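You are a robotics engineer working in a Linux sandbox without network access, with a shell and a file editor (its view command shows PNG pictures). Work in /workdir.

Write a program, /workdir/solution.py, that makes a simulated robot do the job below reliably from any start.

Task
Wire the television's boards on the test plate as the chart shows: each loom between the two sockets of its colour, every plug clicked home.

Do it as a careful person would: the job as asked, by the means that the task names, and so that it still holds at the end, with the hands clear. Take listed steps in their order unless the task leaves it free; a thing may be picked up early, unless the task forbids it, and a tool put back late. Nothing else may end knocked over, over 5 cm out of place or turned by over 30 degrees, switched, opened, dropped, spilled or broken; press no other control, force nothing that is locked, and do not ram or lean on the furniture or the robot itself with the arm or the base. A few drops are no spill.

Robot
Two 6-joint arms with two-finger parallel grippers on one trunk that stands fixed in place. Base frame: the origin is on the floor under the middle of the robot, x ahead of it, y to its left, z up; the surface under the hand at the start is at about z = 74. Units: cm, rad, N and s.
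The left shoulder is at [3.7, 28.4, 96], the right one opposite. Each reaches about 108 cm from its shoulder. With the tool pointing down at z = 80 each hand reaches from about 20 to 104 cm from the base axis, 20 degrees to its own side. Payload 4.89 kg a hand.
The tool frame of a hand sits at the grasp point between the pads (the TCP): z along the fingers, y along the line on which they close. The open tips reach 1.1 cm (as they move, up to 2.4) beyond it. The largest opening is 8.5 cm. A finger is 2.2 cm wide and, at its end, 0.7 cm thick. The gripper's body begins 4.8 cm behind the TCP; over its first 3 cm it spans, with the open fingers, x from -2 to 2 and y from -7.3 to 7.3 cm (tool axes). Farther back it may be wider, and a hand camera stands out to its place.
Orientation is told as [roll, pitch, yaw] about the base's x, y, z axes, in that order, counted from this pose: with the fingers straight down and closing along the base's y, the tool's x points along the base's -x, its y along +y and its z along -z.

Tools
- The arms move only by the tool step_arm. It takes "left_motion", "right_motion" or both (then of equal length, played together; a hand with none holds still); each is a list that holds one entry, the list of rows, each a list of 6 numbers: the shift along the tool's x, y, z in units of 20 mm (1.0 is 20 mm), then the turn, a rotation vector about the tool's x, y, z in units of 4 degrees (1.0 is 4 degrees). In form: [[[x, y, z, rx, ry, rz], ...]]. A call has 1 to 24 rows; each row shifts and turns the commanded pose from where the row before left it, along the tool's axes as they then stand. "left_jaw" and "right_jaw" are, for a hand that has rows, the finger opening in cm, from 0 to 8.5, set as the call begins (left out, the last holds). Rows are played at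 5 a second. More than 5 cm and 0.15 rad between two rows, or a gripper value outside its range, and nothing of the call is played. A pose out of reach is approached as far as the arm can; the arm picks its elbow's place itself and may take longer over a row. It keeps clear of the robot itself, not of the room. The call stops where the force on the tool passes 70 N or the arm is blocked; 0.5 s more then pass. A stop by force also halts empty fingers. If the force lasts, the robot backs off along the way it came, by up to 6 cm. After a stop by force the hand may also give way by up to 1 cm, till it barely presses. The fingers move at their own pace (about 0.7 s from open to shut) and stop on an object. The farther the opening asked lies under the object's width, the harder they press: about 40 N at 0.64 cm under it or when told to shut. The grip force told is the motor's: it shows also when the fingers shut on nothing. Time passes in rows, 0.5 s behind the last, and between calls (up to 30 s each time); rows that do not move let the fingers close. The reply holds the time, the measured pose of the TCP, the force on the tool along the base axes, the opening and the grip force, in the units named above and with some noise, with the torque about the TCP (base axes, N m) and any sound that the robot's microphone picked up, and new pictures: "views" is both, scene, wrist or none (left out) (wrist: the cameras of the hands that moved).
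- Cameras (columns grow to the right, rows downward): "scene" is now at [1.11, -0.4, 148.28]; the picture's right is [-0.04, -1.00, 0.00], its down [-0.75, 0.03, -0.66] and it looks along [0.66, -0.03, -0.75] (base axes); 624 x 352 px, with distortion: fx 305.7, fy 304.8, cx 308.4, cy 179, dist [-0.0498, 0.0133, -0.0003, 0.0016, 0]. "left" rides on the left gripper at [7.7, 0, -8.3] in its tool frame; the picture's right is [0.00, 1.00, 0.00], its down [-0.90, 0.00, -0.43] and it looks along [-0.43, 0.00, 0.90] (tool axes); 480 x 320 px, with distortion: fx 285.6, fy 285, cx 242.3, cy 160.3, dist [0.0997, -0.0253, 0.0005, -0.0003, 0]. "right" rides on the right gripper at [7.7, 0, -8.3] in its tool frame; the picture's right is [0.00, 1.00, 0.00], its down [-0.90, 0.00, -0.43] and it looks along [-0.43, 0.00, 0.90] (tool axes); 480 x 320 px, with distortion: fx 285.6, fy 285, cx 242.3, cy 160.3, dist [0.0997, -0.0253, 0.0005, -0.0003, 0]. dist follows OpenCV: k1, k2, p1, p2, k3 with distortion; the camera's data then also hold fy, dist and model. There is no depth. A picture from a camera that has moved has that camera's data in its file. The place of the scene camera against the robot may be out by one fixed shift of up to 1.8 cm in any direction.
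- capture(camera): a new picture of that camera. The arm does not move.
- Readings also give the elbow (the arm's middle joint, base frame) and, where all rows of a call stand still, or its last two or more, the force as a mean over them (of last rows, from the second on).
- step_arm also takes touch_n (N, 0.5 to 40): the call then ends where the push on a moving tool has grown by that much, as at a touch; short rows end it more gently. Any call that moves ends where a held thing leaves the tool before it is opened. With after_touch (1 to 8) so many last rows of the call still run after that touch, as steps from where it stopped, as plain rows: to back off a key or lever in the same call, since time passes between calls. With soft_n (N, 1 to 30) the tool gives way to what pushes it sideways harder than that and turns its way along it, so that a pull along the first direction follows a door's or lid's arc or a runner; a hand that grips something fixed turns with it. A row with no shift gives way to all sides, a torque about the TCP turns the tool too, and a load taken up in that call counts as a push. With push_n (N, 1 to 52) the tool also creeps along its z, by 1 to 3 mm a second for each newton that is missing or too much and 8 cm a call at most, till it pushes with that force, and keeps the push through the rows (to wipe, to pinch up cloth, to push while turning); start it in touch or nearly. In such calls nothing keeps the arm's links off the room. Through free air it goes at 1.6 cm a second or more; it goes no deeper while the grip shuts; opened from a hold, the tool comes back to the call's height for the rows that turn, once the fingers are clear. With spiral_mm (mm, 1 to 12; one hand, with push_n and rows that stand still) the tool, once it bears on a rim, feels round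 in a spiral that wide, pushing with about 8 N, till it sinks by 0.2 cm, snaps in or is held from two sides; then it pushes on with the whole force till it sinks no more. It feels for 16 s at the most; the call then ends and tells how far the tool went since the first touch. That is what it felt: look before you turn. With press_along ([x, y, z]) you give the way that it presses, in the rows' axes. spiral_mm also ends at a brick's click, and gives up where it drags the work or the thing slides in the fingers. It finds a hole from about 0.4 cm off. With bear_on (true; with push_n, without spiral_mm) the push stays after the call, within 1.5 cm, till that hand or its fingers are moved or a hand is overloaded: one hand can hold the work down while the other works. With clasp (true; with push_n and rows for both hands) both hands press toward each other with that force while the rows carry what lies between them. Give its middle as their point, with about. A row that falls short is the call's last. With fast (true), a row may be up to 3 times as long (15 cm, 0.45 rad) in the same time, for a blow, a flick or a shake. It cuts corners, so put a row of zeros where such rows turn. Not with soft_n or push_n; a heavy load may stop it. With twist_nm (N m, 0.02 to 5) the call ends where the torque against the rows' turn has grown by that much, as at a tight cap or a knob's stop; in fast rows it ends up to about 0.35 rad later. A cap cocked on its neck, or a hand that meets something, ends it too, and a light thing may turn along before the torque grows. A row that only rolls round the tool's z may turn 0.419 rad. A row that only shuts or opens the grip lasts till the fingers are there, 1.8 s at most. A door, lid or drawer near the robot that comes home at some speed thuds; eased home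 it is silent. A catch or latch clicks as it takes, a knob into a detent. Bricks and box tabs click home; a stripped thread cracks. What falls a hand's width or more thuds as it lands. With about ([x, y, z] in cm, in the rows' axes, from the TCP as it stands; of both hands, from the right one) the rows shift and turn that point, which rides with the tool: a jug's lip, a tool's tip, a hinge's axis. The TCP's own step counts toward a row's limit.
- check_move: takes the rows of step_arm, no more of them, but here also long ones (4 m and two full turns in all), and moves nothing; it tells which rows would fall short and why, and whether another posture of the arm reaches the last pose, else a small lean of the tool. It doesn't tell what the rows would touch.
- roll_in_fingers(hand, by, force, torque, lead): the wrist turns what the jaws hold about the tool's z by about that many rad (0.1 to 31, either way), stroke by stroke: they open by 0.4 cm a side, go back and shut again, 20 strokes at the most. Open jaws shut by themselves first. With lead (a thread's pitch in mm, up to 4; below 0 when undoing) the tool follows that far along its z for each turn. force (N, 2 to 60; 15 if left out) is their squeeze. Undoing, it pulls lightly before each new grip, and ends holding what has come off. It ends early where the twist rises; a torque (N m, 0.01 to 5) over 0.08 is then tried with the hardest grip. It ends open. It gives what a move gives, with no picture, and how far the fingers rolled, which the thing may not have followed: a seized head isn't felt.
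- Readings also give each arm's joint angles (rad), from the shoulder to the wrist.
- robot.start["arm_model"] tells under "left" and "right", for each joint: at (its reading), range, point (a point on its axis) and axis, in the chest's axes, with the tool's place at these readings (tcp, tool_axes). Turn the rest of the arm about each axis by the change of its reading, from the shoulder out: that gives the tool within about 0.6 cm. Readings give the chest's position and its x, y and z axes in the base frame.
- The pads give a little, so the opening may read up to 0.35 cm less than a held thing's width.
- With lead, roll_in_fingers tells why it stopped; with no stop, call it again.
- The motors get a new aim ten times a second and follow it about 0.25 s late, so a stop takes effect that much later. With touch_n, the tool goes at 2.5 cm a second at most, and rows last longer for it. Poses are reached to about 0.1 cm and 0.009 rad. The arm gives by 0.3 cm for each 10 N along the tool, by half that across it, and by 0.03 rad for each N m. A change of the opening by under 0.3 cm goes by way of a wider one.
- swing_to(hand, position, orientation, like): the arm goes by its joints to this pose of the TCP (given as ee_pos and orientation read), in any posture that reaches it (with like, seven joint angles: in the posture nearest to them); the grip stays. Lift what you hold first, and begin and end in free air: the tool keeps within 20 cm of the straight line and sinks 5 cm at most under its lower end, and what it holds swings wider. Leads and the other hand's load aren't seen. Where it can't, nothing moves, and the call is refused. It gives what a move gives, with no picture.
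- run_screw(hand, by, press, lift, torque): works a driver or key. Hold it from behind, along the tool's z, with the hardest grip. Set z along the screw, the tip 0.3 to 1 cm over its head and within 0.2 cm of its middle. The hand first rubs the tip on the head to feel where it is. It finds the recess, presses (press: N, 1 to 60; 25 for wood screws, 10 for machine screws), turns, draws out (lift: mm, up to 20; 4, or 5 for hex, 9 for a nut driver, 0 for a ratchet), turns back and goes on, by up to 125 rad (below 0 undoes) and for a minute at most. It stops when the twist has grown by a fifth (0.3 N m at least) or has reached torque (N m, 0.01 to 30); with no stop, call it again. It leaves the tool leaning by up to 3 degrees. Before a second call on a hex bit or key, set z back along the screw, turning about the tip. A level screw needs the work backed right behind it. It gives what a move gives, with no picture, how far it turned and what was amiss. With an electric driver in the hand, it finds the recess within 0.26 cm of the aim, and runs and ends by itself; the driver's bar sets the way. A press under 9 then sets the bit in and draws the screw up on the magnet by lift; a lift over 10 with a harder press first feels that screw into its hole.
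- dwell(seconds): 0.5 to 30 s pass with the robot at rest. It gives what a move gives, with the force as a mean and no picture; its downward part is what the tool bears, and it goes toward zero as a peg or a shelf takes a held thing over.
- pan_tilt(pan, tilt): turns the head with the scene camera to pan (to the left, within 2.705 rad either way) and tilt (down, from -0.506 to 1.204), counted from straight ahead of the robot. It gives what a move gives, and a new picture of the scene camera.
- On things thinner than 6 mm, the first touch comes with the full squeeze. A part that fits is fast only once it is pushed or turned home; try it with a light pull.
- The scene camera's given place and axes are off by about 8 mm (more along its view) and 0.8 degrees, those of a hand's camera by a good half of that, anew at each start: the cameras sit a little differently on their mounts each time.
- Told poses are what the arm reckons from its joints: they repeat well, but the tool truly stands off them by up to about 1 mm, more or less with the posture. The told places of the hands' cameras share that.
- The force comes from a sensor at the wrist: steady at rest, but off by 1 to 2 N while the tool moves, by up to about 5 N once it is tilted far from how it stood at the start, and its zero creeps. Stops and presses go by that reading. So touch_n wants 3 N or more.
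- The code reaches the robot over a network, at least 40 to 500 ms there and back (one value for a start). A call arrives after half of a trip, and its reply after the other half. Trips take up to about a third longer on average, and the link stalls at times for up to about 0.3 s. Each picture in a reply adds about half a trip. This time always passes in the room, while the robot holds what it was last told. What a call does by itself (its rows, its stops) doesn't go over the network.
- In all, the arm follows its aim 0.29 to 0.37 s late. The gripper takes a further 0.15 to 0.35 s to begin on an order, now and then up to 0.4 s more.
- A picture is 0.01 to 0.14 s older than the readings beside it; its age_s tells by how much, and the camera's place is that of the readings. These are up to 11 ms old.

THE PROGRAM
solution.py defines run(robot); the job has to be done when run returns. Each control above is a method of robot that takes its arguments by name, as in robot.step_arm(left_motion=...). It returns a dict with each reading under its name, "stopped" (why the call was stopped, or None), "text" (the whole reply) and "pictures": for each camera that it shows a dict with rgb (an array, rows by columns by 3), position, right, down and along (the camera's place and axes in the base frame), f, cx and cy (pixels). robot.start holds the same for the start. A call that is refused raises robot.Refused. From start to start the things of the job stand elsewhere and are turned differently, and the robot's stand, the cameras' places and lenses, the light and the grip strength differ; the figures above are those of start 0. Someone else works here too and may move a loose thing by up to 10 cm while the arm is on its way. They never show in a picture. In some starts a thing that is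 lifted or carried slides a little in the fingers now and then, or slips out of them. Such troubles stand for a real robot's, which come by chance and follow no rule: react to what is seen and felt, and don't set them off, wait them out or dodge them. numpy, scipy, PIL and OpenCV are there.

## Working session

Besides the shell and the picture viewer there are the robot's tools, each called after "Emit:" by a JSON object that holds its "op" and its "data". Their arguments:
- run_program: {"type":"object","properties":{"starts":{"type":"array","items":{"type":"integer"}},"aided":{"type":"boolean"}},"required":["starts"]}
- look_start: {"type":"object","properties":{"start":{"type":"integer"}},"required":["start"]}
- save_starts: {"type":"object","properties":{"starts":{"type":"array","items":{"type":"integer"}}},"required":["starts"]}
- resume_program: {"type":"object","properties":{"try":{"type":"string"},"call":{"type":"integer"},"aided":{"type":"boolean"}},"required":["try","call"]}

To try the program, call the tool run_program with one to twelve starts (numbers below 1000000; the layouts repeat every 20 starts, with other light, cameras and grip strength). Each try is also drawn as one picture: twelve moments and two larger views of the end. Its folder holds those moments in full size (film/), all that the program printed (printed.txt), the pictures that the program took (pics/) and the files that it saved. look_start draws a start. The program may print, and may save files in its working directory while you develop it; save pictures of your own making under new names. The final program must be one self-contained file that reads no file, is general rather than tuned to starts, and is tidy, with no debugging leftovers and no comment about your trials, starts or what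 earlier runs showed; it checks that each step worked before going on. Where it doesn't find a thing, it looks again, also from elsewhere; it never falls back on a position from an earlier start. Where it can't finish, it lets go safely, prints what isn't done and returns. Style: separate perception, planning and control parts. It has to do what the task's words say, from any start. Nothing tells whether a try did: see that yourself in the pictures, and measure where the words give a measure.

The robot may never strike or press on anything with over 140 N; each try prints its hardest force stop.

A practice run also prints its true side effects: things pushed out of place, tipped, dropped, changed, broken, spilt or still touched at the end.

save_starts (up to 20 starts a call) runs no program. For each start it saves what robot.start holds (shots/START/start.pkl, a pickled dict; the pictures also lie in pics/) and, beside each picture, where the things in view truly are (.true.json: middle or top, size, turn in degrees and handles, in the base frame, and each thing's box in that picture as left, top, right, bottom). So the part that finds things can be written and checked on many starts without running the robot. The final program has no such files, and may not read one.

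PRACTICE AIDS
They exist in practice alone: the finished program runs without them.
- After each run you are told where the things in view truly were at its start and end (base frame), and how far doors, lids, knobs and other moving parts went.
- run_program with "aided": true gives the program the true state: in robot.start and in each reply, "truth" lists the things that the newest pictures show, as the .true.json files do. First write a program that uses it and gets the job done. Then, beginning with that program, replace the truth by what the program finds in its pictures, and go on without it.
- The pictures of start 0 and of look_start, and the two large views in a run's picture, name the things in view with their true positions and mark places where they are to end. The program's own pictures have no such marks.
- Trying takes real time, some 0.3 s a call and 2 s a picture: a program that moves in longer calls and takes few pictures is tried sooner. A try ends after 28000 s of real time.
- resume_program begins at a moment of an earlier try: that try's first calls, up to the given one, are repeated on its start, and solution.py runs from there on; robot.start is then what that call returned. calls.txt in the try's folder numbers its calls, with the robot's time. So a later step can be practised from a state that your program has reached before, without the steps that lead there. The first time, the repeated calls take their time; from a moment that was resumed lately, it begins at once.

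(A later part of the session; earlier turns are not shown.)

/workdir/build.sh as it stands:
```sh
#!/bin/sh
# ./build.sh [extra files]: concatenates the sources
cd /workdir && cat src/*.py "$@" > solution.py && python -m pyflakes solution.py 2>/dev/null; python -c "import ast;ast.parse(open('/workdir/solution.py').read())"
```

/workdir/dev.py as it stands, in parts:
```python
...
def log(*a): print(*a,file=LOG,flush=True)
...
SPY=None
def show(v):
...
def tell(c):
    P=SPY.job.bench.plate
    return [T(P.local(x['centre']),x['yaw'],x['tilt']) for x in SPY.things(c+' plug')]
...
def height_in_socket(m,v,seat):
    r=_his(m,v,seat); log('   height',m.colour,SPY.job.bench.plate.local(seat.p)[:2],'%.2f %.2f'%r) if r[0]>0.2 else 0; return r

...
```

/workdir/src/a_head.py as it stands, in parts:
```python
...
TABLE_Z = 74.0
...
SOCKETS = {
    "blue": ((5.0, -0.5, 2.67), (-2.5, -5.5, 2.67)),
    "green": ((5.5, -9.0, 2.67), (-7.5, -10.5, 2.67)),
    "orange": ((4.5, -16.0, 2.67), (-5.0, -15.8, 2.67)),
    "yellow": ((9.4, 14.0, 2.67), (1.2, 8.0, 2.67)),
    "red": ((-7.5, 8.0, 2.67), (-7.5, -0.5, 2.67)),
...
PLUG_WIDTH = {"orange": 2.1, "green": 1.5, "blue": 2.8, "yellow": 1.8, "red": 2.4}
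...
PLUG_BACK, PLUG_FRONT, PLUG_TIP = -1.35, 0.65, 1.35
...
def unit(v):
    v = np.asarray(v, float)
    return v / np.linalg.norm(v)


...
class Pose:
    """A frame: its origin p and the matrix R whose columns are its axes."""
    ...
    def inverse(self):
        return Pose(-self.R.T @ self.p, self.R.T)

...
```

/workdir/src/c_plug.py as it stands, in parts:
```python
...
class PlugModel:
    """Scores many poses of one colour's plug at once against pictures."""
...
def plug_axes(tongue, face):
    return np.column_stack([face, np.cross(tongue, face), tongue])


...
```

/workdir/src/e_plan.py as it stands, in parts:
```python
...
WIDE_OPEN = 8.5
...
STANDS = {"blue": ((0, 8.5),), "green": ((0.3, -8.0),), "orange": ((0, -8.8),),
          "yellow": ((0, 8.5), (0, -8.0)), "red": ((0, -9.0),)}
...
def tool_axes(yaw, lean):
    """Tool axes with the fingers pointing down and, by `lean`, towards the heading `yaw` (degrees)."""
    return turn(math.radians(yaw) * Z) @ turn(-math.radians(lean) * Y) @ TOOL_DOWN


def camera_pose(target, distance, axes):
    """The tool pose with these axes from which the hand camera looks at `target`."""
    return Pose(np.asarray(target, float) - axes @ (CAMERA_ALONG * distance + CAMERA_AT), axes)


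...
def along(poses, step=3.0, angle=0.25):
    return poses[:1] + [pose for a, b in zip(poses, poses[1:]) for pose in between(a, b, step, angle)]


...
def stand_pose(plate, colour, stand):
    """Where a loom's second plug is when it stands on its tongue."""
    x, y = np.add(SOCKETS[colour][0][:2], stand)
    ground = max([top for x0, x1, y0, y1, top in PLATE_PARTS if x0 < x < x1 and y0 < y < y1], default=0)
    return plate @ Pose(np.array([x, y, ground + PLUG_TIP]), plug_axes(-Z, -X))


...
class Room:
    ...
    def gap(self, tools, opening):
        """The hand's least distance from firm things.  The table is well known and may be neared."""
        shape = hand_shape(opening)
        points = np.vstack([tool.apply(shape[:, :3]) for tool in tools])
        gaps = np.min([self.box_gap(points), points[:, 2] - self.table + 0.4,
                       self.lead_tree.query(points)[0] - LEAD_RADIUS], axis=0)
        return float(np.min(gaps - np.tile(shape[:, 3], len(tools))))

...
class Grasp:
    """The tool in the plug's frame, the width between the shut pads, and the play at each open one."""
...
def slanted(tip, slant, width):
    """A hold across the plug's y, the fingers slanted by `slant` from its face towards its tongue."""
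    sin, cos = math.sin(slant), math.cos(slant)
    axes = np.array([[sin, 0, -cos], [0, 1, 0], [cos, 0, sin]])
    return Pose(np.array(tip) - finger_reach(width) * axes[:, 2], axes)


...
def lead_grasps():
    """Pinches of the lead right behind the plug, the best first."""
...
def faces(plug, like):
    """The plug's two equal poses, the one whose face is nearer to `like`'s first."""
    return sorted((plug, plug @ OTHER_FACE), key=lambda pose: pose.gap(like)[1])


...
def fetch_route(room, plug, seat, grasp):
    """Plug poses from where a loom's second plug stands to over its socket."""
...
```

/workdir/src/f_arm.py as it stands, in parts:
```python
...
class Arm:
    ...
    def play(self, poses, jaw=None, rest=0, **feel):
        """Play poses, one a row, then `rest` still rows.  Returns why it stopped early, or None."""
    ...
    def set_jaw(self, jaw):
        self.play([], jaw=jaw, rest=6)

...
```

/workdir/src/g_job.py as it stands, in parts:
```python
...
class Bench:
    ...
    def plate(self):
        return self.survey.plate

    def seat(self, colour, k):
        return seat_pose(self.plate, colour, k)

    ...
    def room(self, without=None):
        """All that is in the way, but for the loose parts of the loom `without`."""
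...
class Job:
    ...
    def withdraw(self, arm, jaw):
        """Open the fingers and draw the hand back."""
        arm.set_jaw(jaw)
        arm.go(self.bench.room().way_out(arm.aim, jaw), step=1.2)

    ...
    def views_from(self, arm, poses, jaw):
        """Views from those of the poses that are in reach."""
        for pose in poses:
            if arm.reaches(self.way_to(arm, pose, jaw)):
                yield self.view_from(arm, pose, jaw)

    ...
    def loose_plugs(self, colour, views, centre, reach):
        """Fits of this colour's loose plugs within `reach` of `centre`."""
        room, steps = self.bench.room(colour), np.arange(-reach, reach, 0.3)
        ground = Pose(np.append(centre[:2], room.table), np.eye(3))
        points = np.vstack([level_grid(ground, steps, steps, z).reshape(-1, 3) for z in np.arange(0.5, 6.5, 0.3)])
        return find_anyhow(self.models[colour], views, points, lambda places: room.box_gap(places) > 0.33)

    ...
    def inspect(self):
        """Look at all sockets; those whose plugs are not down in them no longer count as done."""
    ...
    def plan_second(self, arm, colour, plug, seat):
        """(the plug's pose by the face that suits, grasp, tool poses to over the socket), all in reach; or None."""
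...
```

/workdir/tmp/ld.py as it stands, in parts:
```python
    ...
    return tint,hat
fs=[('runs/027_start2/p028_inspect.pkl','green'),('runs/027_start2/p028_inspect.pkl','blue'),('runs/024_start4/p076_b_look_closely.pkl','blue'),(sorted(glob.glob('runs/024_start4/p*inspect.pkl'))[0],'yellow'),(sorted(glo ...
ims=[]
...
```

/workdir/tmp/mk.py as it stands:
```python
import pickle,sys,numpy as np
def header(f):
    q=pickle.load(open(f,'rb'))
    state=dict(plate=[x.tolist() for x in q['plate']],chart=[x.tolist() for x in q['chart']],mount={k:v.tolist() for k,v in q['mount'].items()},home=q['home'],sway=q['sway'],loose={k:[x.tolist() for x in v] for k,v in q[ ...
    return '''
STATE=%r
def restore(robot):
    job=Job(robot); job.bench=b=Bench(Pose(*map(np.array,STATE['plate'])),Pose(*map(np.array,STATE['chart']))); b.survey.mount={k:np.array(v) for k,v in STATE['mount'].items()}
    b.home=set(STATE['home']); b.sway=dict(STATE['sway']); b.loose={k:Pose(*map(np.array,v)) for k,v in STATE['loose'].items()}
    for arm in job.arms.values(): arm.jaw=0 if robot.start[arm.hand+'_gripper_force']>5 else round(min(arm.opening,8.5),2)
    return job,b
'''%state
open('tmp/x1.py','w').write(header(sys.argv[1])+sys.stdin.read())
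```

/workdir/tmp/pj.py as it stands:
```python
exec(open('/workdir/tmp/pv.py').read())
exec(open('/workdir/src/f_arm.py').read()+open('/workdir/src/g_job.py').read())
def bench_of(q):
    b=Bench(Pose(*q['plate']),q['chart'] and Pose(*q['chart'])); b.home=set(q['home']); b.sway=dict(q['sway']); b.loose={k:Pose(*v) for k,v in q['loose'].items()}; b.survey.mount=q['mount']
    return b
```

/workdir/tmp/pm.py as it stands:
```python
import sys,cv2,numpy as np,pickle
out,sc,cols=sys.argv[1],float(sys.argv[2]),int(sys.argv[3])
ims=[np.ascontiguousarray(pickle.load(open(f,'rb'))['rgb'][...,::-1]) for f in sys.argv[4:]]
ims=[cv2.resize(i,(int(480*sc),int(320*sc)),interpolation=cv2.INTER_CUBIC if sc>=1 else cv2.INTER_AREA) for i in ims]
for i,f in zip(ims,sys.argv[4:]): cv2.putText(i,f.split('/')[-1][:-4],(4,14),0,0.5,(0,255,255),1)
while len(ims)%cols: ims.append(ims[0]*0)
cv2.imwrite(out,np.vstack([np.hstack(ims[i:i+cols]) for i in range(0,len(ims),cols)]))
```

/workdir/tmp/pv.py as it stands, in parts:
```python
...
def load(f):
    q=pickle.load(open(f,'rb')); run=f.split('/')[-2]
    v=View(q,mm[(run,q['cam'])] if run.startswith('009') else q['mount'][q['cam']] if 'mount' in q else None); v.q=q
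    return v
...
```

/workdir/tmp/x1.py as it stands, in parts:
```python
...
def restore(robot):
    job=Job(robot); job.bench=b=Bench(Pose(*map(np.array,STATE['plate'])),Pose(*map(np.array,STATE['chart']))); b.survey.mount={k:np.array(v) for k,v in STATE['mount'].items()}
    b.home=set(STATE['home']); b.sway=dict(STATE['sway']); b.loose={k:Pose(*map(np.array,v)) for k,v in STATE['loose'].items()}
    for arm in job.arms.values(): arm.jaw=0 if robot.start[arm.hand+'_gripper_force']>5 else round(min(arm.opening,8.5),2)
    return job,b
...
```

View /workdir/tmp/m.png

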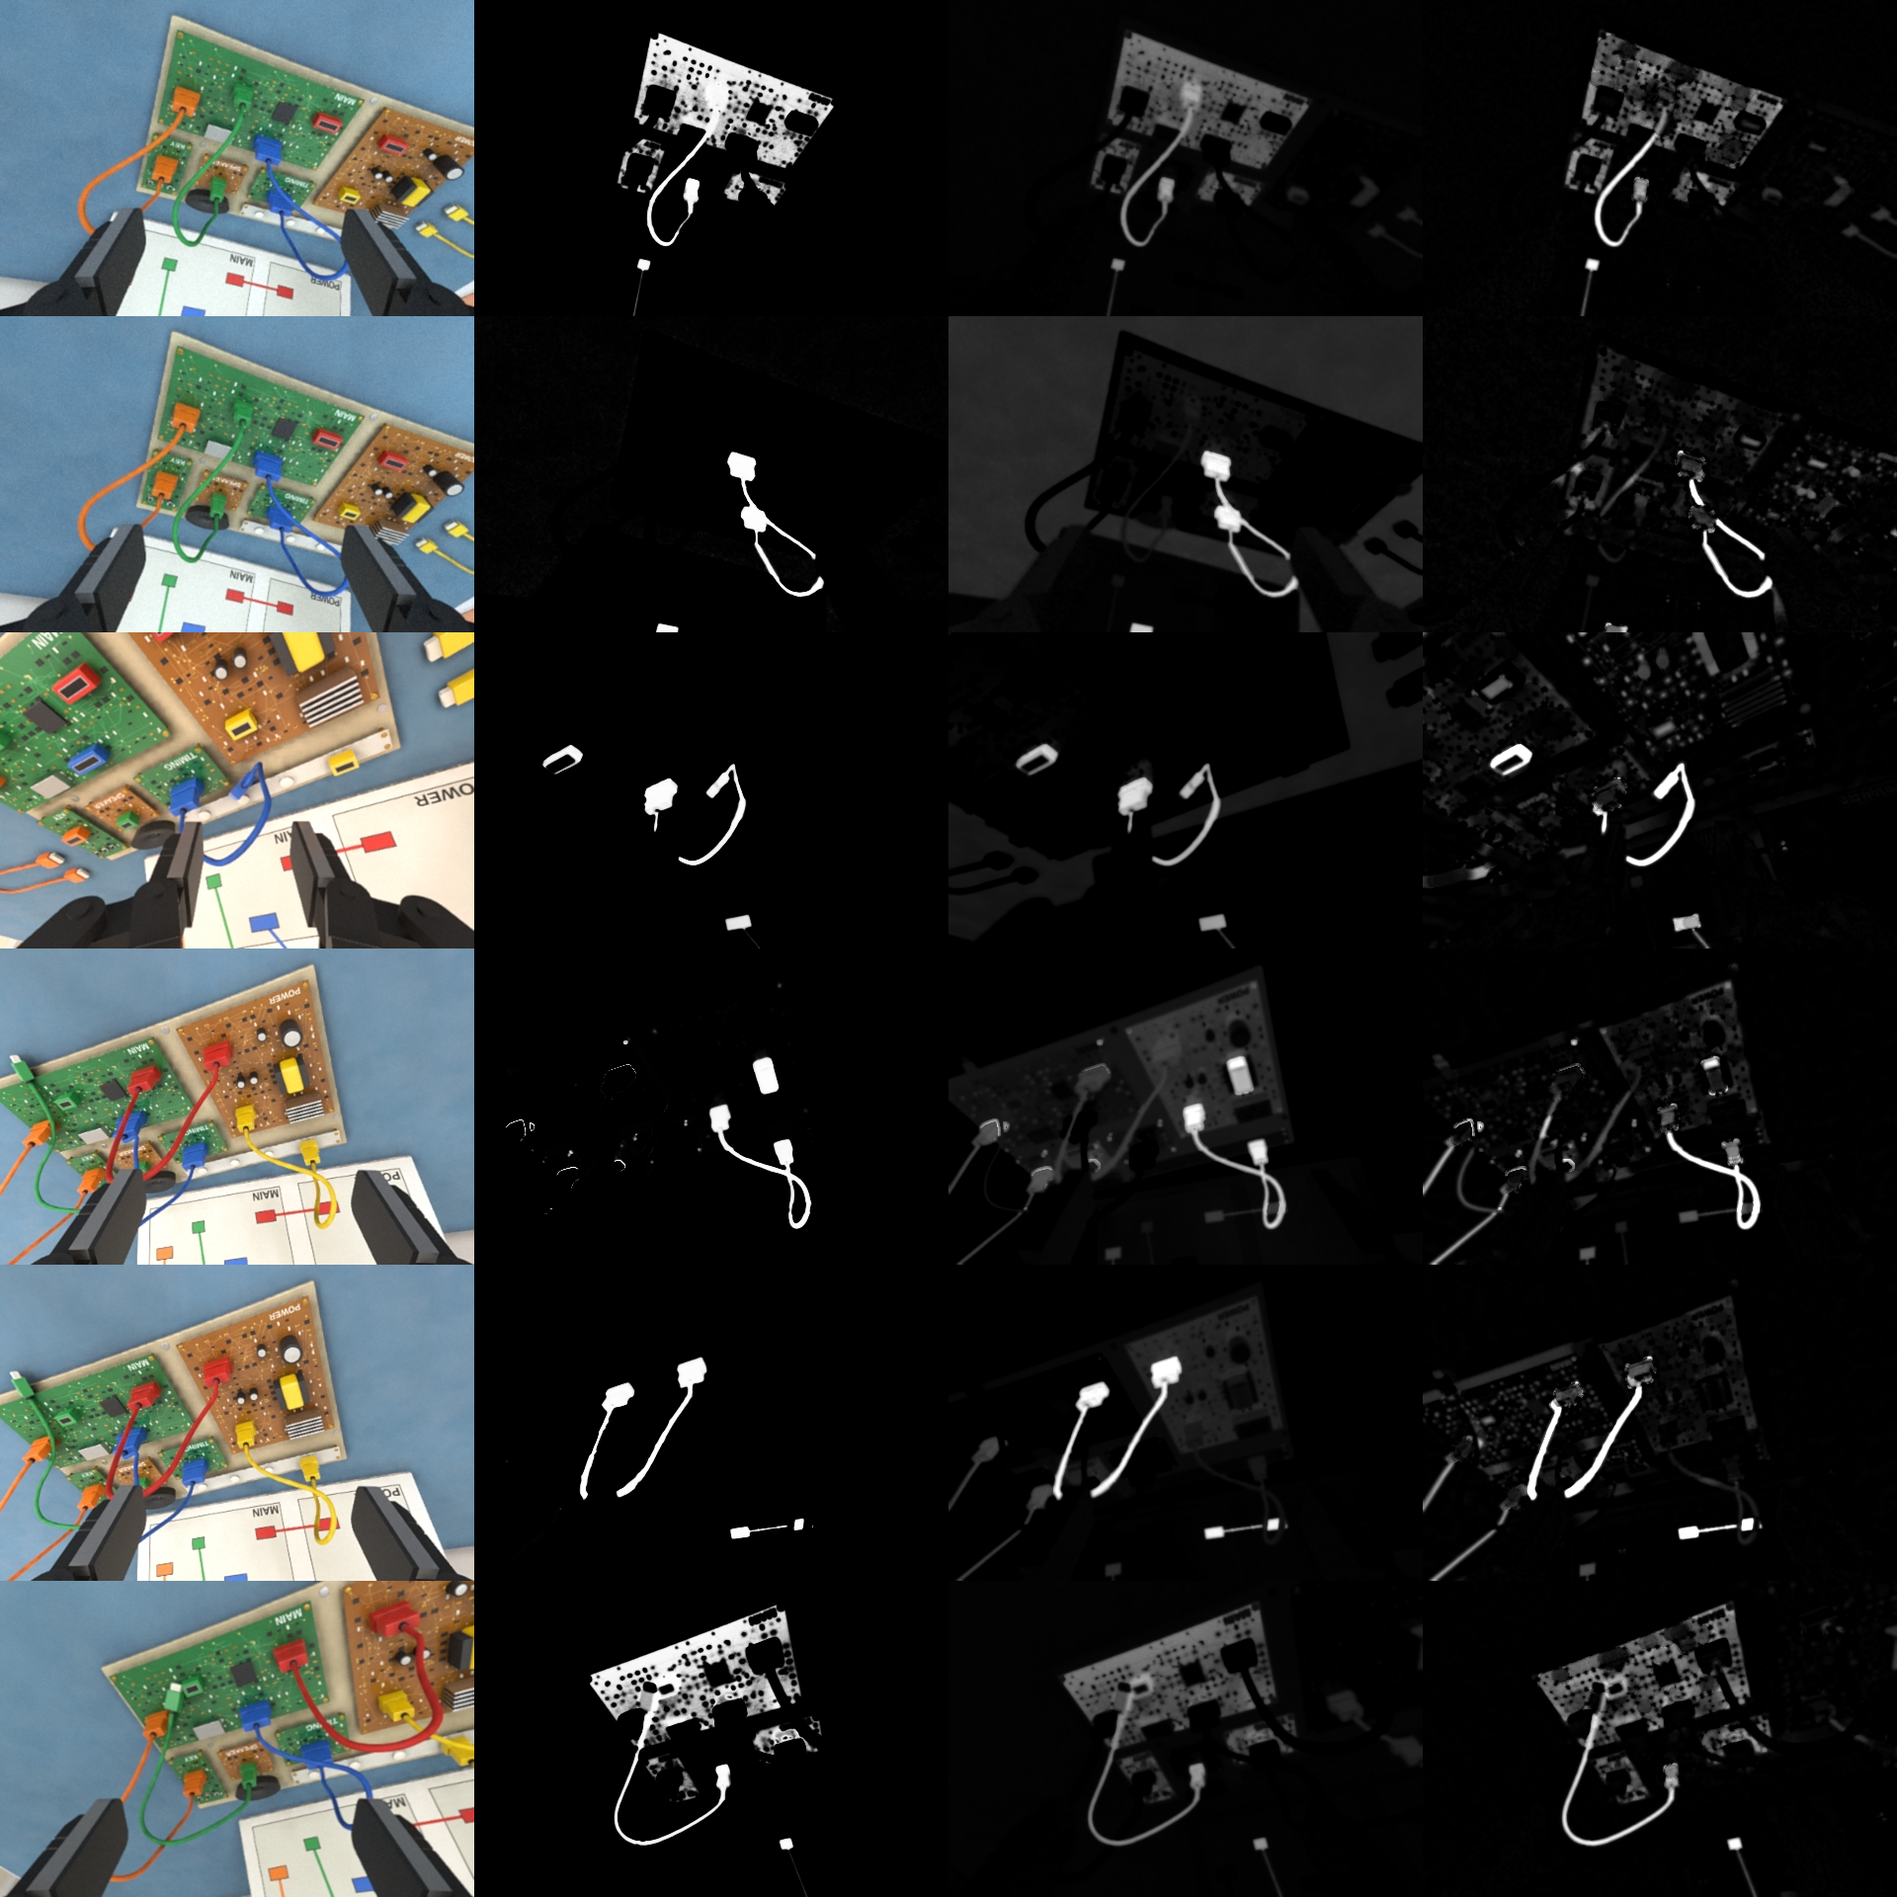

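```bash
cd /workdir && grep -n -E 'close_on|plug_in|second_plug|first_plug' runs/021_start0/log.txt | cut -c1-150; ls runs/021_start0/*second_plug.pkl runs/021_start0/*first_plug.pkl
```

```text
3:[21] first_plug blue
8:[29] close_on right P([-5.01 -23.41 0.50] a[0 1.00 0] n[0 0 1.00]) G(slant55 at[0.48 0 -0.60] play0.65 c0.28)
10:[36] plug_in right blue 0 G(slant55 at[0.48 0 -0.60] play0.65 c0.28)
13:[42] second_plug blue
18:[52] close_on right P([5.70 8.37 1.93] a[0.03 0 -1.00] n[-0.99 0.12 -0.03]) G(slant62 at[0.25 0 -0.44] play0.65 c0.20)
20:[56] plug_in right blue 1 G(slant62 at[0.25 0 -0.44] play0.65 c0.20)
23:[62] first_plug green
28:[70] close_on right P([-15.82 -10.99 0.50] a[-0.57 0.82 0] n[0 0 1.00]) G(slant55 at[0.40 0 0.04] play0.65 c0.10)
30:[77] plug_in right green 0 G(slant55 at[0.40 0 0.04] play0.65 c0.10)
33:[83] second_plug green
38:[93] close_on right P([4.83 -17.97 3.49] a[0.25 -0.13 -0.96] n[-0.93 0.23 -0.28]) G(slant55 at[0.25 0 -0.77] play0.65 c0.28)
40:[97] plug_in right green 1 G(slant55 at[0.25 0 -0.77] play0.65 c0.28)
43:[103] first_plug orange
48:[111] close_on right P([12.85 -28.04 0.50] a[-0.26 0.97 0] n[0 0 1.00]) G(slant55 at[0.40 0 0.04] play0.50 c0.14)
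50:[118] plug_in right orange 0 G(slant55 at[0.40 0 0.04] play0.50 c0.14)
53:[124] second_plug orange
58:[134] close_on right P([4.81 -25.20 1.43] a[0.04 -0.01 -1.00] n[-1.00 0 -0.04]) G(slant55 at[0.25 0 -0.07] play0.65 c0.06)
60:[138] plug_in right orange 1 G(slant55 at[0.25 0 -0.07] play0.65 c0.06)
63:[144] first_plug yellow
68:[153] close_on left P([5.28 24.88 0.50] a[0.17 -0.98 0] n[0 0 1.00]) G(slant55 at[0.40 0 0.04] play0.65 c0.10)
70:[160] plug_in left yellow 0 G(slant55 at[0.40 0 0.04] play0.65 c0.10)
73:[166] second_plug yellow
78:[176] close_on left P([9.46 23.12 1.30] a[0.07 0.01 -1.00] n[-1.00 -0.05 -0.07]) G(slant55 at[0.25 0 -0.07] play0.65 c0.06)
80:[180] plug_in left yellow 1 G(slant55 at[0.25 0 -0.07] play0.65 c0.06)
83:[186] first_plug red
88:[194] close_on left P([-11.46 25.63 0.50] a[0.30 -0.95 0] n[0 0 1.00]) G(slant55 at[0.25 0 -0.27] play0.50 c0.14)
90:[201] plug_in left red 0 G(slant55 at[0.25 0 -0.27] play0.50 c0.14)
93:[207] second_plug red
98:[217] close_on left P([-6.40 -1.34 3.93] a[0.05 -0.06 -1.00] n[-0.99 -0.10 -0.04]) G(slant55 at[0.25 0 -0.07] play0.65 c0.06)
100:[221] plug_in left red 1 G(slant55 at[0.25 0 -0.07] play0.65 c0.06)
runs/021_start0/p027_b_first_plug.pkl
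runs/021_start0/p051_b_second_plug.pkl
runs/021_start0/p068_g_first_plug.pkl
runs/021_start0/p092_g_second_plug.pkl
runs/021_start0/p109_o_first_plug.pkl
runs/021_start0/p133_o_second_plug.pkl
runs/021_start0/p151_y_first_plug.pkl
runs/021_start0/p175_y_second_plug.pkl
runs/021_start0/p192_r_first_plug.pkl
runs/021_start0/p216_r_second_plug.pkl
```

```bash
cd /workdir && head -3 runs/028_start4/calls.txt && tail -3 runs/028_start4/calls.txt && cat > tmp/drop2.sh <<'EOF'
#!/bin/sh
# drop2.sh colour fraction: drop the second plug on its way, then look
c=$1; f=$2; l=$(echo $c | cut -c1)
python3 tmp/mk.py runs/021_start0/p*_${l}_second_plug.pkl <<E
def _run(robot):
    job,b=restore(robot); c='$c'; arm=job.worker[c]; seat=b.seat(c,1); room=b.room(c)
    plug=faces(b.loose[c],seat)[0]; grasp=Grasp(plug.inverse()@arm.aim,PLUG_WIDTH[c],0.65,0)
    poses=along([arm.aim]+[p@grasp.hold for p in fetch_route(room,plug,seat,grasp)],1.2,0.08)
    n=max(2,int(len(poses)*$f)); arm.play(poses[1:n]); log('drop at',show(arm.aim@grasp.hold.inverse()))
    arm.set_jaw(grasp.jaw); job.withdraw(arm,grasp.jaw)
    SPY.tag='dropped'
    centre=np.append(b.seat(c,0).p[:2],TABLE_Z+4)
    views=list(job.views_from(arm,[camera_pose(centre,35,tool_axes(yaw,3)) for yaw in (-75,-25,25,75)],WIDE_OPEN))
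    log(tell(c))
    fits=job.loose_plugs(c,views,centre,20); log([(show(p),round(s,2)) for p,s in fits[:2]])
    if fits:
        for a in job.arms.values(): log(a.hand,show(job.plan_second(a,c,fits[0][0],seat)))
E
./build.sh dev.py tmp/x1.py
EOF
chmod +x tmp/drop2.sh; tmp/drop2.sh blue 0.6
```

```text
1 3.1 s step_arm
2 6.0 s step_arm
3 7.2 s pan_tilt
57 116.3 s capture
58 118.0 s dwell
59 118.2 s capture
```

Emit:
{"op": "resume_program", "data": {"try": "021_start0", "call": 55, "aided": true}}

```text
start 0: the program ran to its end; ended at 135 s after 16 calls; force stops 0; side effects: none; picture: runs/029_start0/film.png
truly, at the start (base frame, cm): red loom middle [61.7, 23.3, 74.3]; red plug middle [61.9, 14.7, 74.5], turned -59.0 degrees; red plug middle [66.3, 16.0, 74.5], turned -121.0 degrees; yellow loom middle [75.0, 21.7, 74.3]; yellow plug middle [74.2, 13.1, 74.5], turned 69.0 degrees; yellow plug middle [78.7, 13.9, 74.5], turned 116.0 degrees; blue loom middle [70.9, -42.6, 74.3]; blue plug middle [68.6, -34.3, 74.5], turned 84.0 degrees; blue plug middle [73.2, -34.3, 74.5], turned 102.0 degrees; green loom middle [60.2, -30.0, 75.0]; green plug middle [53.9, -24.5, 74.5], turned 149.0 degrees; green plug middle [57.7, -21.9, 74.5], turned 164.0 degrees; orange loom middle [86.3, -47.6, 74.3]; orange plug middle [82.0, -40.2, 74.5], turned 26.0 degrees; orange plug middle [86.4, -39.0, 74.5], turned -101.0 degrees; screen cloth middle [85.9, 42.8, 75.3], its own corners [[74.1, 32.4, 74.1], [95.2, 32.4, 74.1], [96.9, 52.1, 74.4], [75.1, 52.6, 74.2]], 43% lying open
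truly, at the end (base frame, cm): red loom middle [61.7, 23.3, 74.3]; red plug middle [61.9, 14.7, 74.5], turned -59.0 degrees; red plug middle [66.3, 16.0, 74.5], turned -121.0 degrees; yellow loom middle [75.0, 21.7, 74.3]; yellow plug middle [74.2, 13.1, 74.5], turned 69.0 degrees; yellow plug middle [78.7, 13.9, 74.5], turned 116.0 degrees; blue loom middle [79.4, -6.4, 82.3]; blue plug middle [78.5, -11.5, 77.3], turned -180.0 degrees; blue plug middle [74.0, -9.4, 76.2], turned 156.0 degrees; green loom middle [60.2, -30.0, 75.0]; green plug middle [53.9, -24.5, 74.5], turned 149.0 degrees; green plug middle [57.7, -21.9, 74.5], turned 164.0 degrees; orange loom middle [86.3, -47.6, 74.3]; orange plug middle [82.0, -40.2, 74.5], turned 26.0 degrees; orange plug middle [86.4, -39.0, 74.5], turned -101.0 degrees; wiring chart middle [101.7, -21.3, 87.3], turned -91.0 degrees
```

```bash
cd /workdir && cut -c1-230 $(ls -d runs/* | tail -1)/log.txt; tmp/drop2.sh blue 1.0
```

```text
drop at P([1.58 1.44 6.32] a[0.01 0 -1.00] n[-1.00 0.08 -0.01])
[[4.97 -0.58 3.34] y-180 t2, [0.47 1.52 2.24] y156 t59]
[('P([0.44 1.65 2.35] a[-0.63 -0.60 -0.49] n[-0.77 0.38 0.51])', 0.74), ('P([0.80 2.38 1.19] a[-0.53 0.82 -0.22] n[0.85 0.53 -0.05])', 0.47)]
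left None
right None
real time 38 s
```

Emit:
{"op": "resume_program", "data": {"try": "021_start0", "call": 55, "aided": true}}

```text
start 0: the program ran to its end; ended at 137 s after 16 calls; force stops 0; side effects: none; picture: runs/030_start0/film.png
truly, at the start (base frame, cm): red loom middle [61.7, 23.3, 74.3]; red plug middle [61.9, 14.7, 74.5], turned -59.0 degrees; red plug middle [66.3, 16.0, 74.5], turned -121.0 degrees; yellow loom middle [75.0, 21.7, 74.3]; yellow plug middle [74.2, 13.1, 74.5], turned 69.0 degrees; yellow plug middle [78.7, 13.9, 74.5], turned 116.0 degrees; blue loom middle [70.9, -42.6, 74.3]; blue plug middle [68.6, -34.3, 74.5], turned 84.0 degrees; blue plug middle [73.2, -34.3, 74.5], turned 102.0 degrees; green loom middle [60.2, -30.0, 75.0]; green plug middle [53.9, -24.5, 74.5], turned 149.0 degrees; green plug middle [57.7, -21.9, 74.5], turned 164.0 degrees; orange loom middle [86.3, -47.6, 74.3]; orange plug middle [82.0, -40.2, 74.5], turned 26.0 degrees; orange plug middle [86.4, -39.0, 74.5], turned -101.0 degrees; screen cloth middle [85.9, 42.8, 75.3], its own corners [[74.1, 32.4, 74.1], [95.2, 32.4, 74.1], [96.9, 52.1, 74.4], [75.1, 52.6, 74.2]], 43% lying open
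truly, at the end (base frame, cm): red loom middle [61.7, 23.3, 74.3]; red plug middle [61.9, 14.7, 74.5], turned -59.0 degrees; red plug middle [66.3, 16.0, 74.5], turned -121.0 degrees; yellow loom middle [75.0, 21.7, 74.3]; yellow plug middle [74.2, 13.1, 74.5], turned 69.0 degrees; yellow plug middle [78.7, 13.9, 74.5], turned 116.0 degrees; blue loom middle [78.5, -6.6, 81.3]; blue plug middle [78.5, -11.5, 77.3], turned -180.0 degrees; blue plug middle [73.8, -12.1, 76.2], turned 157.0 degrees; green loom middle [60.2, -30.0, 75.0]; green plug middle [53.9, -24.5, 74.5], turned 149.0 degrees; green plug middle [57.7, -21.9, 74.5], turned 164.0 degrees; orange loom middle [86.3, -47.6, 74.3]; orange plug middle [82.0, -40.2, 74.5], turned 26.0 degrees; orange plug middle [86.4, -39.0, 74.5], turned -101.0 degrees; wiring chart middle [101.7, -21.3, 87.3], turned -91.0 degrees
```

```bash
cd /workdir && cut -c1-230 $(ls -d runs/* | tail -1)/log.txt; tmp/drop2.sh green 0.6
```

```text
drop at P([-2.50 -5.50 5.82] a[0 0 -1.00] n[-1.00 0 0])
[[4.97 -0.58 3.34] y-180 t2, [0.27 -1.18 2.24] y157 t67]
[('P([0.33 -1.11 2.28] a[-0.46 -0.81 -0.37] n[-0.88 0.40 0.24])', 0.74), ('P([0.39 -2.24 4.80] a[-0.45 -0.81 -0.37] n[0.90 -0.41 -0.17])', 0.47)]
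left None
right None
real time 40 s
```

Emit:
{"op": "resume_program", "data": {"try": "021_start0", "call": 96, "aided": true}}

```text
start 0: the program ran to its end; ended at 232 s after 19 calls; force stops 0; side effects: none; picture: runs/031_start0/film.png
truly, at the start (base frame, cm): red loom middle [61.7, 23.3, 74.3]; red plug middle [61.9, 14.7, 74.5], turned -59.0 degrees; red plug middle [66.3, 16.0, 74.5], turned -121.0 degrees; yellow loom middle [75.0, 21.7, 74.3]; yellow plug middle [74.2, 13.1, 74.5], turned 69.0 degrees; yellow plug middle [78.7, 13.9, 74.5], turned 116.0 degrees; blue loom middle [70.9, -42.6, 74.3]; blue plug middle [68.6, -34.3, 74.5], turned 84.0 degrees; blue plug middle [73.2, -34.3, 74.5], turned 102.0 degrees; green loom middle [60.2, -30.0, 75.0]; green plug middle [53.9, -24.5, 74.5], turned 149.0 degrees; green plug middle [57.7, -21.9, 74.5], turned 164.0 degrees; orange loom middle [86.3, -47.6, 74.3]; orange plug middle [82.0, -40.2, 74.5], turned 26.0 degrees; orange plug middle [86.4, -39.0, 74.5], turned -101.0 degrees; screen cloth middle [85.9, 42.8, 75.3], its own corners [[74.1, 32.4, 74.1], [95.2, 32.4, 74.1], [96.9, 52.1, 74.4], [75.1, 52.6, 74.2]], 43% lying open
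truly, at the end (base frame, cm): red loom middle [61.7, 23.3, 74.3]; red plug middle [61.9, 14.7, 74.5], turned -59.0 degrees; red plug middle [66.3, 16.0, 74.5], turned -121.0 degrees; yellow loom middle [75.0, 21.7, 74.3]; yellow plug middle [74.2, 13.1, 74.5], turned 69.0 degrees; yellow plug middle [78.7, 13.9, 74.5], turned 116.0 degrees; blue loom middle [74.2, -12.2, 84.6]; blue plug middle [78.5, -11.5, 77.3], turned -180.0 degrees; blue plug middle [71.0, -16.5, 77.2], turned -179.0 degrees; green loom middle [78.8, -24.7, 83.4]; green plug middle [75.4, -23.6, 75.9], turned -150.0 degrees; green plug middle [79.0, -20.0, 77.2], turned -180.0 degrees; orange loom middle [86.3, -47.6, 74.3]; orange plug middle [82.0, -40.2, 74.5], turned 26.0 degrees; orange plug middle [86.4, -39.0, 74.5], turned -101.0 degrees
```

```bash
cd /workdir && cut -c1-230 $(ls -d runs/* | tail -1)/log.txt; tmp/drop2.sh green 1.0
```

```text
drop at P([-1.31 -14.21 6.30] a[0.12 -0.05 -0.99] n[-0.98 0.18 -0.13])
[[1.87 -12.68 1.94] y-150 t42, [5.47 -9.08 3.24] y-180 t0]
[('P([1.90 -12.68 2.09] a[-0.52 0.32 -0.79] n[-0.81 -0.48 0.34])', 0.63), ('P([21.09 -20.72 4.74] a[-0.11 0.99 0.12] n[0.56 -0.04 0.83])', 0.51)]
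      [18] check: left hand would fall short: row 2, 3, 4, 5, 6 (row 2: joint 3 at its end (1 is at the shoulder); short by 23.0 cm and 0.157 rad; another posture of the arm reac
left None
right [P([1.90 -12.68 2.09] a[-0.52 0.32 -0.79] n[-0.81 -0.48 0.34]) G(slant62 at[0.48 0 -0.57] play0.50 c0.33) [P([2.01 -14.33 9.02] a[-0.08 0.51 -0.86] n[-0.96 -0.27 -0.07]) P([-9.13 -10.50 9.04] a[0.47 0 -0.88] n[-0.88 0 -0.47]
real time 53 s
```

Emit:
{"op": "resume_program", "data": {"try": "021_start0", "call": 96, "aided": true}}

```text
start 0: the program ran to its end; ended at 233 s after 19 calls; force stops 0; side effects: none; picture: runs/032_start0/film.png
truly, at the start (base frame, cm): red loom middle [61.7, 23.3, 74.3]; red plug middle [61.9, 14.7, 74.5], turned -59.0 degrees; red plug middle [66.3, 16.0, 74.5], turned -121.0 degrees; yellow loom middle [75.0, 21.7, 74.3]; yellow plug middle [74.2, 13.1, 74.5], turned 69.0 degrees; yellow plug middle [78.7, 13.9, 74.5], turned 116.0 degrees; blue loom middle [70.9, -42.6, 74.3]; blue plug middle [68.6, -34.3, 74.5], turned 84.0 degrees; blue plug middle [73.2, -34.3, 74.5], turned 102.0 degrees; green loom middle [60.2, -30.0, 75.0]; green plug middle [53.9, -24.5, 74.5], turned 149.0 degrees; green plug middle [57.7, -21.9, 74.5], turned 164.0 degrees; orange loom middle [86.3, -47.6, 74.3]; orange plug middle [82.0, -40.2, 74.5], turned 26.0 degrees; orange plug middle [86.4, -39.0, 74.5], turned -101.0 degrees; screen cloth middle [85.9, 42.8, 75.3], its own corners [[74.1, 32.4, 74.1], [95.2, 32.4, 74.1], [96.9, 52.1, 74.4], [75.1, 52.6, 74.2]], 43% lying open
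truly, at the end (base frame, cm): red loom middle [61.7, 23.3, 74.3]; red plug middle [61.9, 14.7, 74.5], turned -59.0 degrees; red plug middle [66.3, 16.0, 74.5], turned -121.0 degrees; yellow loom middle [75.0, 21.7, 74.3]; yellow plug middle [74.2, 13.1, 74.5], turned 69.0 degrees; yellow plug middle [78.7, 13.9, 74.5], turned 116.0 degrees; blue loom middle [74.2, -12.2, 84.6]; blue plug middle [78.5, -11.5, 77.3], turned -180.0 degrees; blue plug middle [71.0, -16.5, 77.2], turned -179.0 degrees; green loom middle [76.4, -25.0, 82.2]; green plug middle [69.4, -22.6, 76.4], turned -152.0 degrees; green plug middle [79.0, -20.0, 77.2], turned -180.0 degrees; orange loom middle [86.3, -47.6, 74.3]; orange plug middle [82.0, -40.2, 74.5], turned 26.0 degrees; orange plug middle [86.4, -39.0, 74.5], turned -101.0 degrees
```

```bash
cd /workdir && cut -c1-230 $(ls -d runs/* | tail -1)/log.txt
```

```text
drop at P([-7.50 -10.50 5.82] a[0 0 -1.00] n[-1.00 0 0])
[[-4.13 -11.67 2.44] y-152 t64, [5.47 -9.08 3.24] y-180 t0]
[('P([-4.10 -11.64 2.53] a[-0.78 0.43 -0.46] n[-0.62 -0.38 0.68])', 0.69), ('P([20.81 -20.81 5.10] a[-0.04 1.00 0.05] n[0.97 0.03 0.26])', 0.5)]
      [18] check: left hand would fall short: row 2, 3, 4, 5, 6 (row 2: joint 3 at its end (1 is at the shoulder); short by 25.2 cm and 0.192 rad; another posture of the arm reac
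left None
right [P([-4.10 -11.64 2.53] a[-0.78 0.43 -0.46] n[-0.62 -0.38 0.68]) G(slant55 at[0.48 0 -0.60] play0.35 c0.42) [P([-3.25 -13.49 8.80] a[-0.28 0.58 -0.77] n[-0.95 -0.07 0.30]) P([-9.38 -10.50 8.92] a[0.57 0 -0.82] n[-0.82 0 -0.57
real time 52 s
```

```bash
cd /workdir && python3 tmp/pm.py tmp/m.png 1.0 4 runs/029_start0/p*.pkl runs/030_start0/p*.pkl runs/032_start0/p*.pkl; cat > tmp/g1.py <<'E'
exec(open('/workdir/tmp/pj.py').read())
for run,c,p,a,n in (('029','blue',[0.44,1.65,2.35],[-0.63,-0.60,-0.49],[-0.77,0.38,0.51]),('030','blue',[0.33,-1.11,2.28],[-0.46,-0.81,-0.37],[-0.88,0.40,0.24]),('032','green',[-4.10,-11.64,2.53],[-0.78,0.43,-0.46],[-0.62,-0.38,0.68])):
    q=pickle.load(open(sorted(glob.glob(f'runs/{run}_start0/p*.pkl'))[0],'rb')); b=bench_of(q); room=b.room(c)
    plug=b.plate@Pose(np.array(p),Rotation.from_matrix(plug_axes(unit(a),unit(n))).as_matrix()); seat=b.seat(c,1)
    for f in faces(plug,seat):
        res=[]
        for deg,spare,out,play in itertools.product((35,42,48,55,62,70,80),(0.4,0.85,1.1,1.4),(0.25,0.48,0.6),(0.35,)):
            s=math.radians(deg); hold=slanted((out,0,PLUG_FRONT-spare-(0.7-out)/math.tan(s)),s,PLUG_WIDTH[c])
            jaw=round(PLUG_WIDTH[c]+2*play,2)
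            res.append((round(room.gap([f@hold],jaw),2),round(room.gap([seat@hold],jaw),2),deg,spare,out))
        print(run,sorted(res)[::-1][:4])
        res=[]
        goal=stand_pose(b.plate,c,STANDS[c][0])
        for g in lead_grasps():
            res.append((round(min(room.gap([f@g.hold],g.jaw),room.gap([goal@g.hold],g.jaw)),2),(f@g.hold).R[:,2].round(1).tolist(),(goal@g.hold).R[:,2].round(1).tolist()))
        print('   lead',sorted(res)[::-1][:5])
E
python3 tmp/g1.py
```

```text
029 [(-0.15, 0.98, 35, 1.4, 0.48), (-0.17, 0.91, 35, 1.4, 0.6), (-0.18, 1.21, 35, 1.4, 0.25), (-0.18, 1.05, 42, 1.4, 0.48)]
   lead [(1.05, [-0.2, -0.4, -0.9], [0.5, 0.4, -0.8]), (1.01, [-0.2, -0.4, -0.9], [0.5, 0.4, -0.8]), (0.93, [-0.0, -0.5, -0.8], [0.6, 0.2, -0.8]), (0.91, [-0.3, -0.2, -0.9], [0.3, 0.6, -0.8]), (0.77, [-0.0, -0.5, -0.8], [0.6, 0.2, -0.8])]
029 [(-0.91, 1.46, 80, 1.4, 0.6), (-0.95, 1.18, 80, 1.1, 0.6), (-0.97, 1.45, 80, 1.4, 0.48), (-0.98, 1.46, 80, 1.4, 0.25)]
   lead [(0.84, [-0.6, 0.0, -0.8], [0.1, -0.6, -0.8]), (0.75, [-0.6, 0.0, -0.8], [0.1, -0.6, -0.8]), (0.6, [-0.8, 0.1, -0.6], [0.3, -0.6, -0.8]), (0.44, [-0.8, 0.1, -0.6], [0.3, -0.6, -0.8]), (-0.02, [-0.5, 0.4, -0.8], [0.2, -0.9, -0.4])]
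030 [(-1.22, 1.24, 55, 1.4, 0.25), (-1.22, 1.23, 55, 1.4, 0.6), (-1.22, 1.22, 55, 1.4, 0.48), (-1.23, 1.2, 48, 1.4, 0.25)]
   lead [(0.32, [-0.1, -0.5, -0.9], [0.3, 0.6, -0.8]), (0.28, [-0.3, -0.4, -0.9], [0.1, 0.6, -0.8]), (0.27, [0.1, -0.6, -0.8], [0.5, 0.4, -0.8]), (0.18, [-0.1, -0.5, -0.9], [0.3, 0.6, -0.8]), (0.16, [0.1, -0.6, -0.8], [0.5, 0.4, -0.8])]
030 [(-1.86, 1.46, 80, 1.4, 0.25), (-1.89, 0.48, 80, 0.4, 0.25), (-1.93, 1.45, 80, 1.4, 0.48), (-1.94, 0.94, 80, 0.85, 0.6)]
   lead [(-0.06, [-0.8, -0.2, -0.5], [0.5, -0.4, -0.8]), (-0.15, [-0.8, -0.2, -0.5], [0.5, -0.4, -0.8]), (-0.19, [-0.7, -0.2, -0.7], [0.3, -0.6, -0.8]), (-0.27, [-0.4, 0.1, -0.9], [0.2, -0.9, -0.4]), (-0.27, [-0.5, -0.3, -0.8], [0.1, -0.6, -0.8])]
032 [(0.02, 0.86, 35, 1.4, 0.6), (0.01, 1.41, 80, 1.4, 0.6), (0.01, 1.34, 70, 1.4, 0.6), (-0.0, 0.95, 55, 1.1, 0.48)]
   lead [(0.57, [-0.3, 0.2, -0.9], [0.5, -0.4, -0.8]), (0.56, [-0.3, 0.2, -0.9], [0.5, -0.4, -0.8]), (0.52, [-0.2, 0.4, -0.9], [0.6, -0.2, -0.8]), (0.49, [-0.2, 0.4, -0.9], [0.6, -0.2, -0.8]), (0.35, [-0.5, -0.0, -0.9], [0.3, -0.6, -0.8])]
032 [(-2.22, 1.41, 80, 1.4, 0.6), (-2.25, 1.41, 80, 1.4, 0.25), (-2.28, 1.4, 80, 1.4, 0.48), (-2.38, 1.11, 80, 1.1, 0.25)]
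   lead [(-0.27, [-0.5, -0.6, -0.6], [0.2, 0.9, -0.4]), (-0.27, [-0.5, -0.6, -0.6], [0.2, 0.9, -0.4]), (-0.72, [-0.7, -0.2, -0.6], [0.1, 0.6, -0.8]), (-0.72, [-0.7, -0.2, -0.6], [0.1, 0.6, -0.8]), (-0.84, [-0.9, -0.2, -0.4], [0.3, 0.6, -0.8])]
```

View /workdir/tmp/m.png

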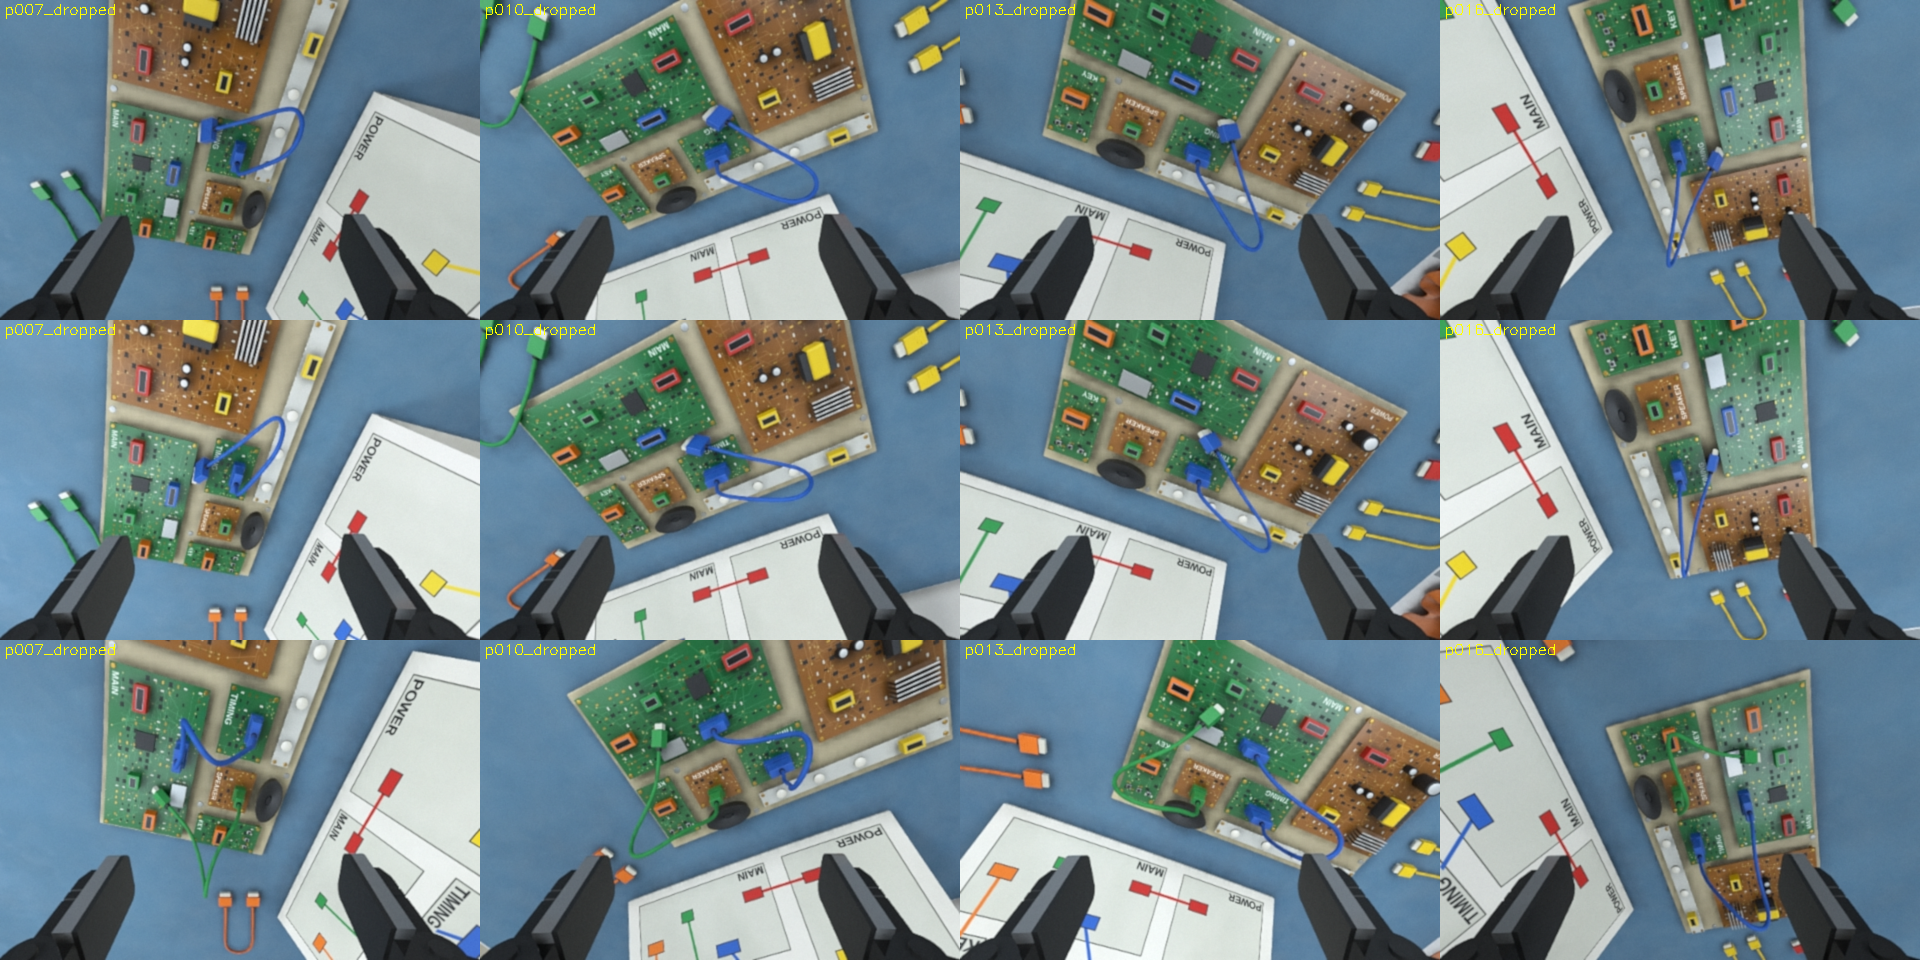

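```bash
cd /workdir && cp -r src src_v1 && cat > tmp/insp.py <<'E'
exec(open('/workdir/tmp/pj.py').read())
models={c:PlugModel(c) for c in SOCKETS}
for run in ['021_start0']+['024_start%d'%k for k in range(1,7)]+['027_start2']:
    fs=sorted(glob.glob(f'runs/{run}/p*inspect.pkl')); vs=[load(f) for f in fs]
    if not vs: continue
    b=bench_of(vs[0].q); out=[]
    for c,k in sorted(b.home):
        hand='left' if c in('yellow','red') else 'right'
        seen=[height_in_socket(models[c],v,b.seat(c,k)) for v in vs if v.q['cam']==hand]
        out.append('%s%d '%(c[0],k)+'/'.join('%.2f:%.2f'%(h,s) for h,s in seen).replace('0.','.'))
    print(run,' '.join(out))
E
python3 tmp/insp.py
```

```text
021_start0 b0 -.15:.40/-.20:.43 b1 -.20:.43/-.20:.42 g0 -.10:.43/-.15:.44 g1 .10:.37/-.20:.36 o0 -.20:.40/-.20:.42 o1 -.20:.36/-.20:.37 r0 -.15:.44/-.10:.40 r1 -.15:.50/-.20:.47 y0 -.20:.51/-.20:.43 y1 -.15:.40/-.10:.26
024_start1 b0 -.20:.45/-.20:.41 b1 -.20:.39/-.20:.39 g0 -.20:.27/-.20:.29 g1 .60:.34/.80:.30 o0 -.15:.45/-.10:.46 o1 -.20:.46/-.15:.45 r0 -.20:.41/-.20:.42 r1 -.20:.45/-.10:.46 y0 -.20:.51/-.20:.49 y1 -.15:.47/-.20:.26
024_start2 b0 -.20:.43/-.20:.44 b1 -.05:.40/.05:.44 g0 -.20:.29/-.20:.29 g1 .80:.37/.75:.32 o0 -.20:.42/-.20:.43 o1 -.20:.39/-.20:.40 r0 -.20:.40/-.20:.48 r1 -.20:.43/-.20:.49 y0 -.15:.49/-.20:.43 y1 -.15:.45/-.20:.27
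024_start3 b0 -.20:.42/-.20:.37 b1 .10:.33/.40:.43 g0 .65:.20/.70:.20 g1 .50:.30/.70:.25 o0 -.15:.48/-.10:.50 o1 -.05:.47/.10:.48 r0 -.20:.42/-.20:.43 r1 -.20:.46/-.20:.45 y0 -.20:.52/-.20:.49 y1 -.15:.44/-.20:.32
024_start4 b0 -.20:.38/-.20:.36 b1 -.20:.35/-.20:.37 g0 .55:.25/-.20:.31 g1 .65:.30/.65:.26 o0 -.20:.45/-.20:.39 o1 -.20:.46/-.15:.45 r0 -.20:.40/-.05:.41 r1 -.20:.48/-.20:.45 y0 -.20:.51/-.20:.47 y1 -.15:.45/-.20:.33
024_start5 b0 -.15:.43/-.20:.40 b1 -.20:.41/-.20:.43 g0 -.20:.40/-.20:.41 g1 .75:.41/.80:.30 o0 -.20:.44/-.10:.47 o1 -.20:.44/-.20:.45 r0 -.20:.43/-.20:.43 r1 -.20:.47/-.20:.42 y0 -.10:.53/-.15:.49 y1 -.15:.46/-.20:.27
024_start6 b0 -.15:.46/-.20:.44 b1 -.20:.44/-.15:.45 g0 -.20:.29/-.20:.34 g1 .55:.35/.90:.30 o0 -.20:.44/-.20:.39 o1 -.20:.42/-.20:.45 r0 -.20:.39/-.10:.40 r1 -.20:.47/-.20:.45 y0 -.20:.50/-.20:.47 y1 -.15:.45/-.05:.28
027_start2 b0 -.20:.43/-.20:.43 b1 -.00:.42/-.00:.44 g0 -.15:.45/-.20:.46 g1 .30:.36/-.20:.37 o0 -.20:.41/-.20:.44 o1 -.20:.38/-.20:.39
```

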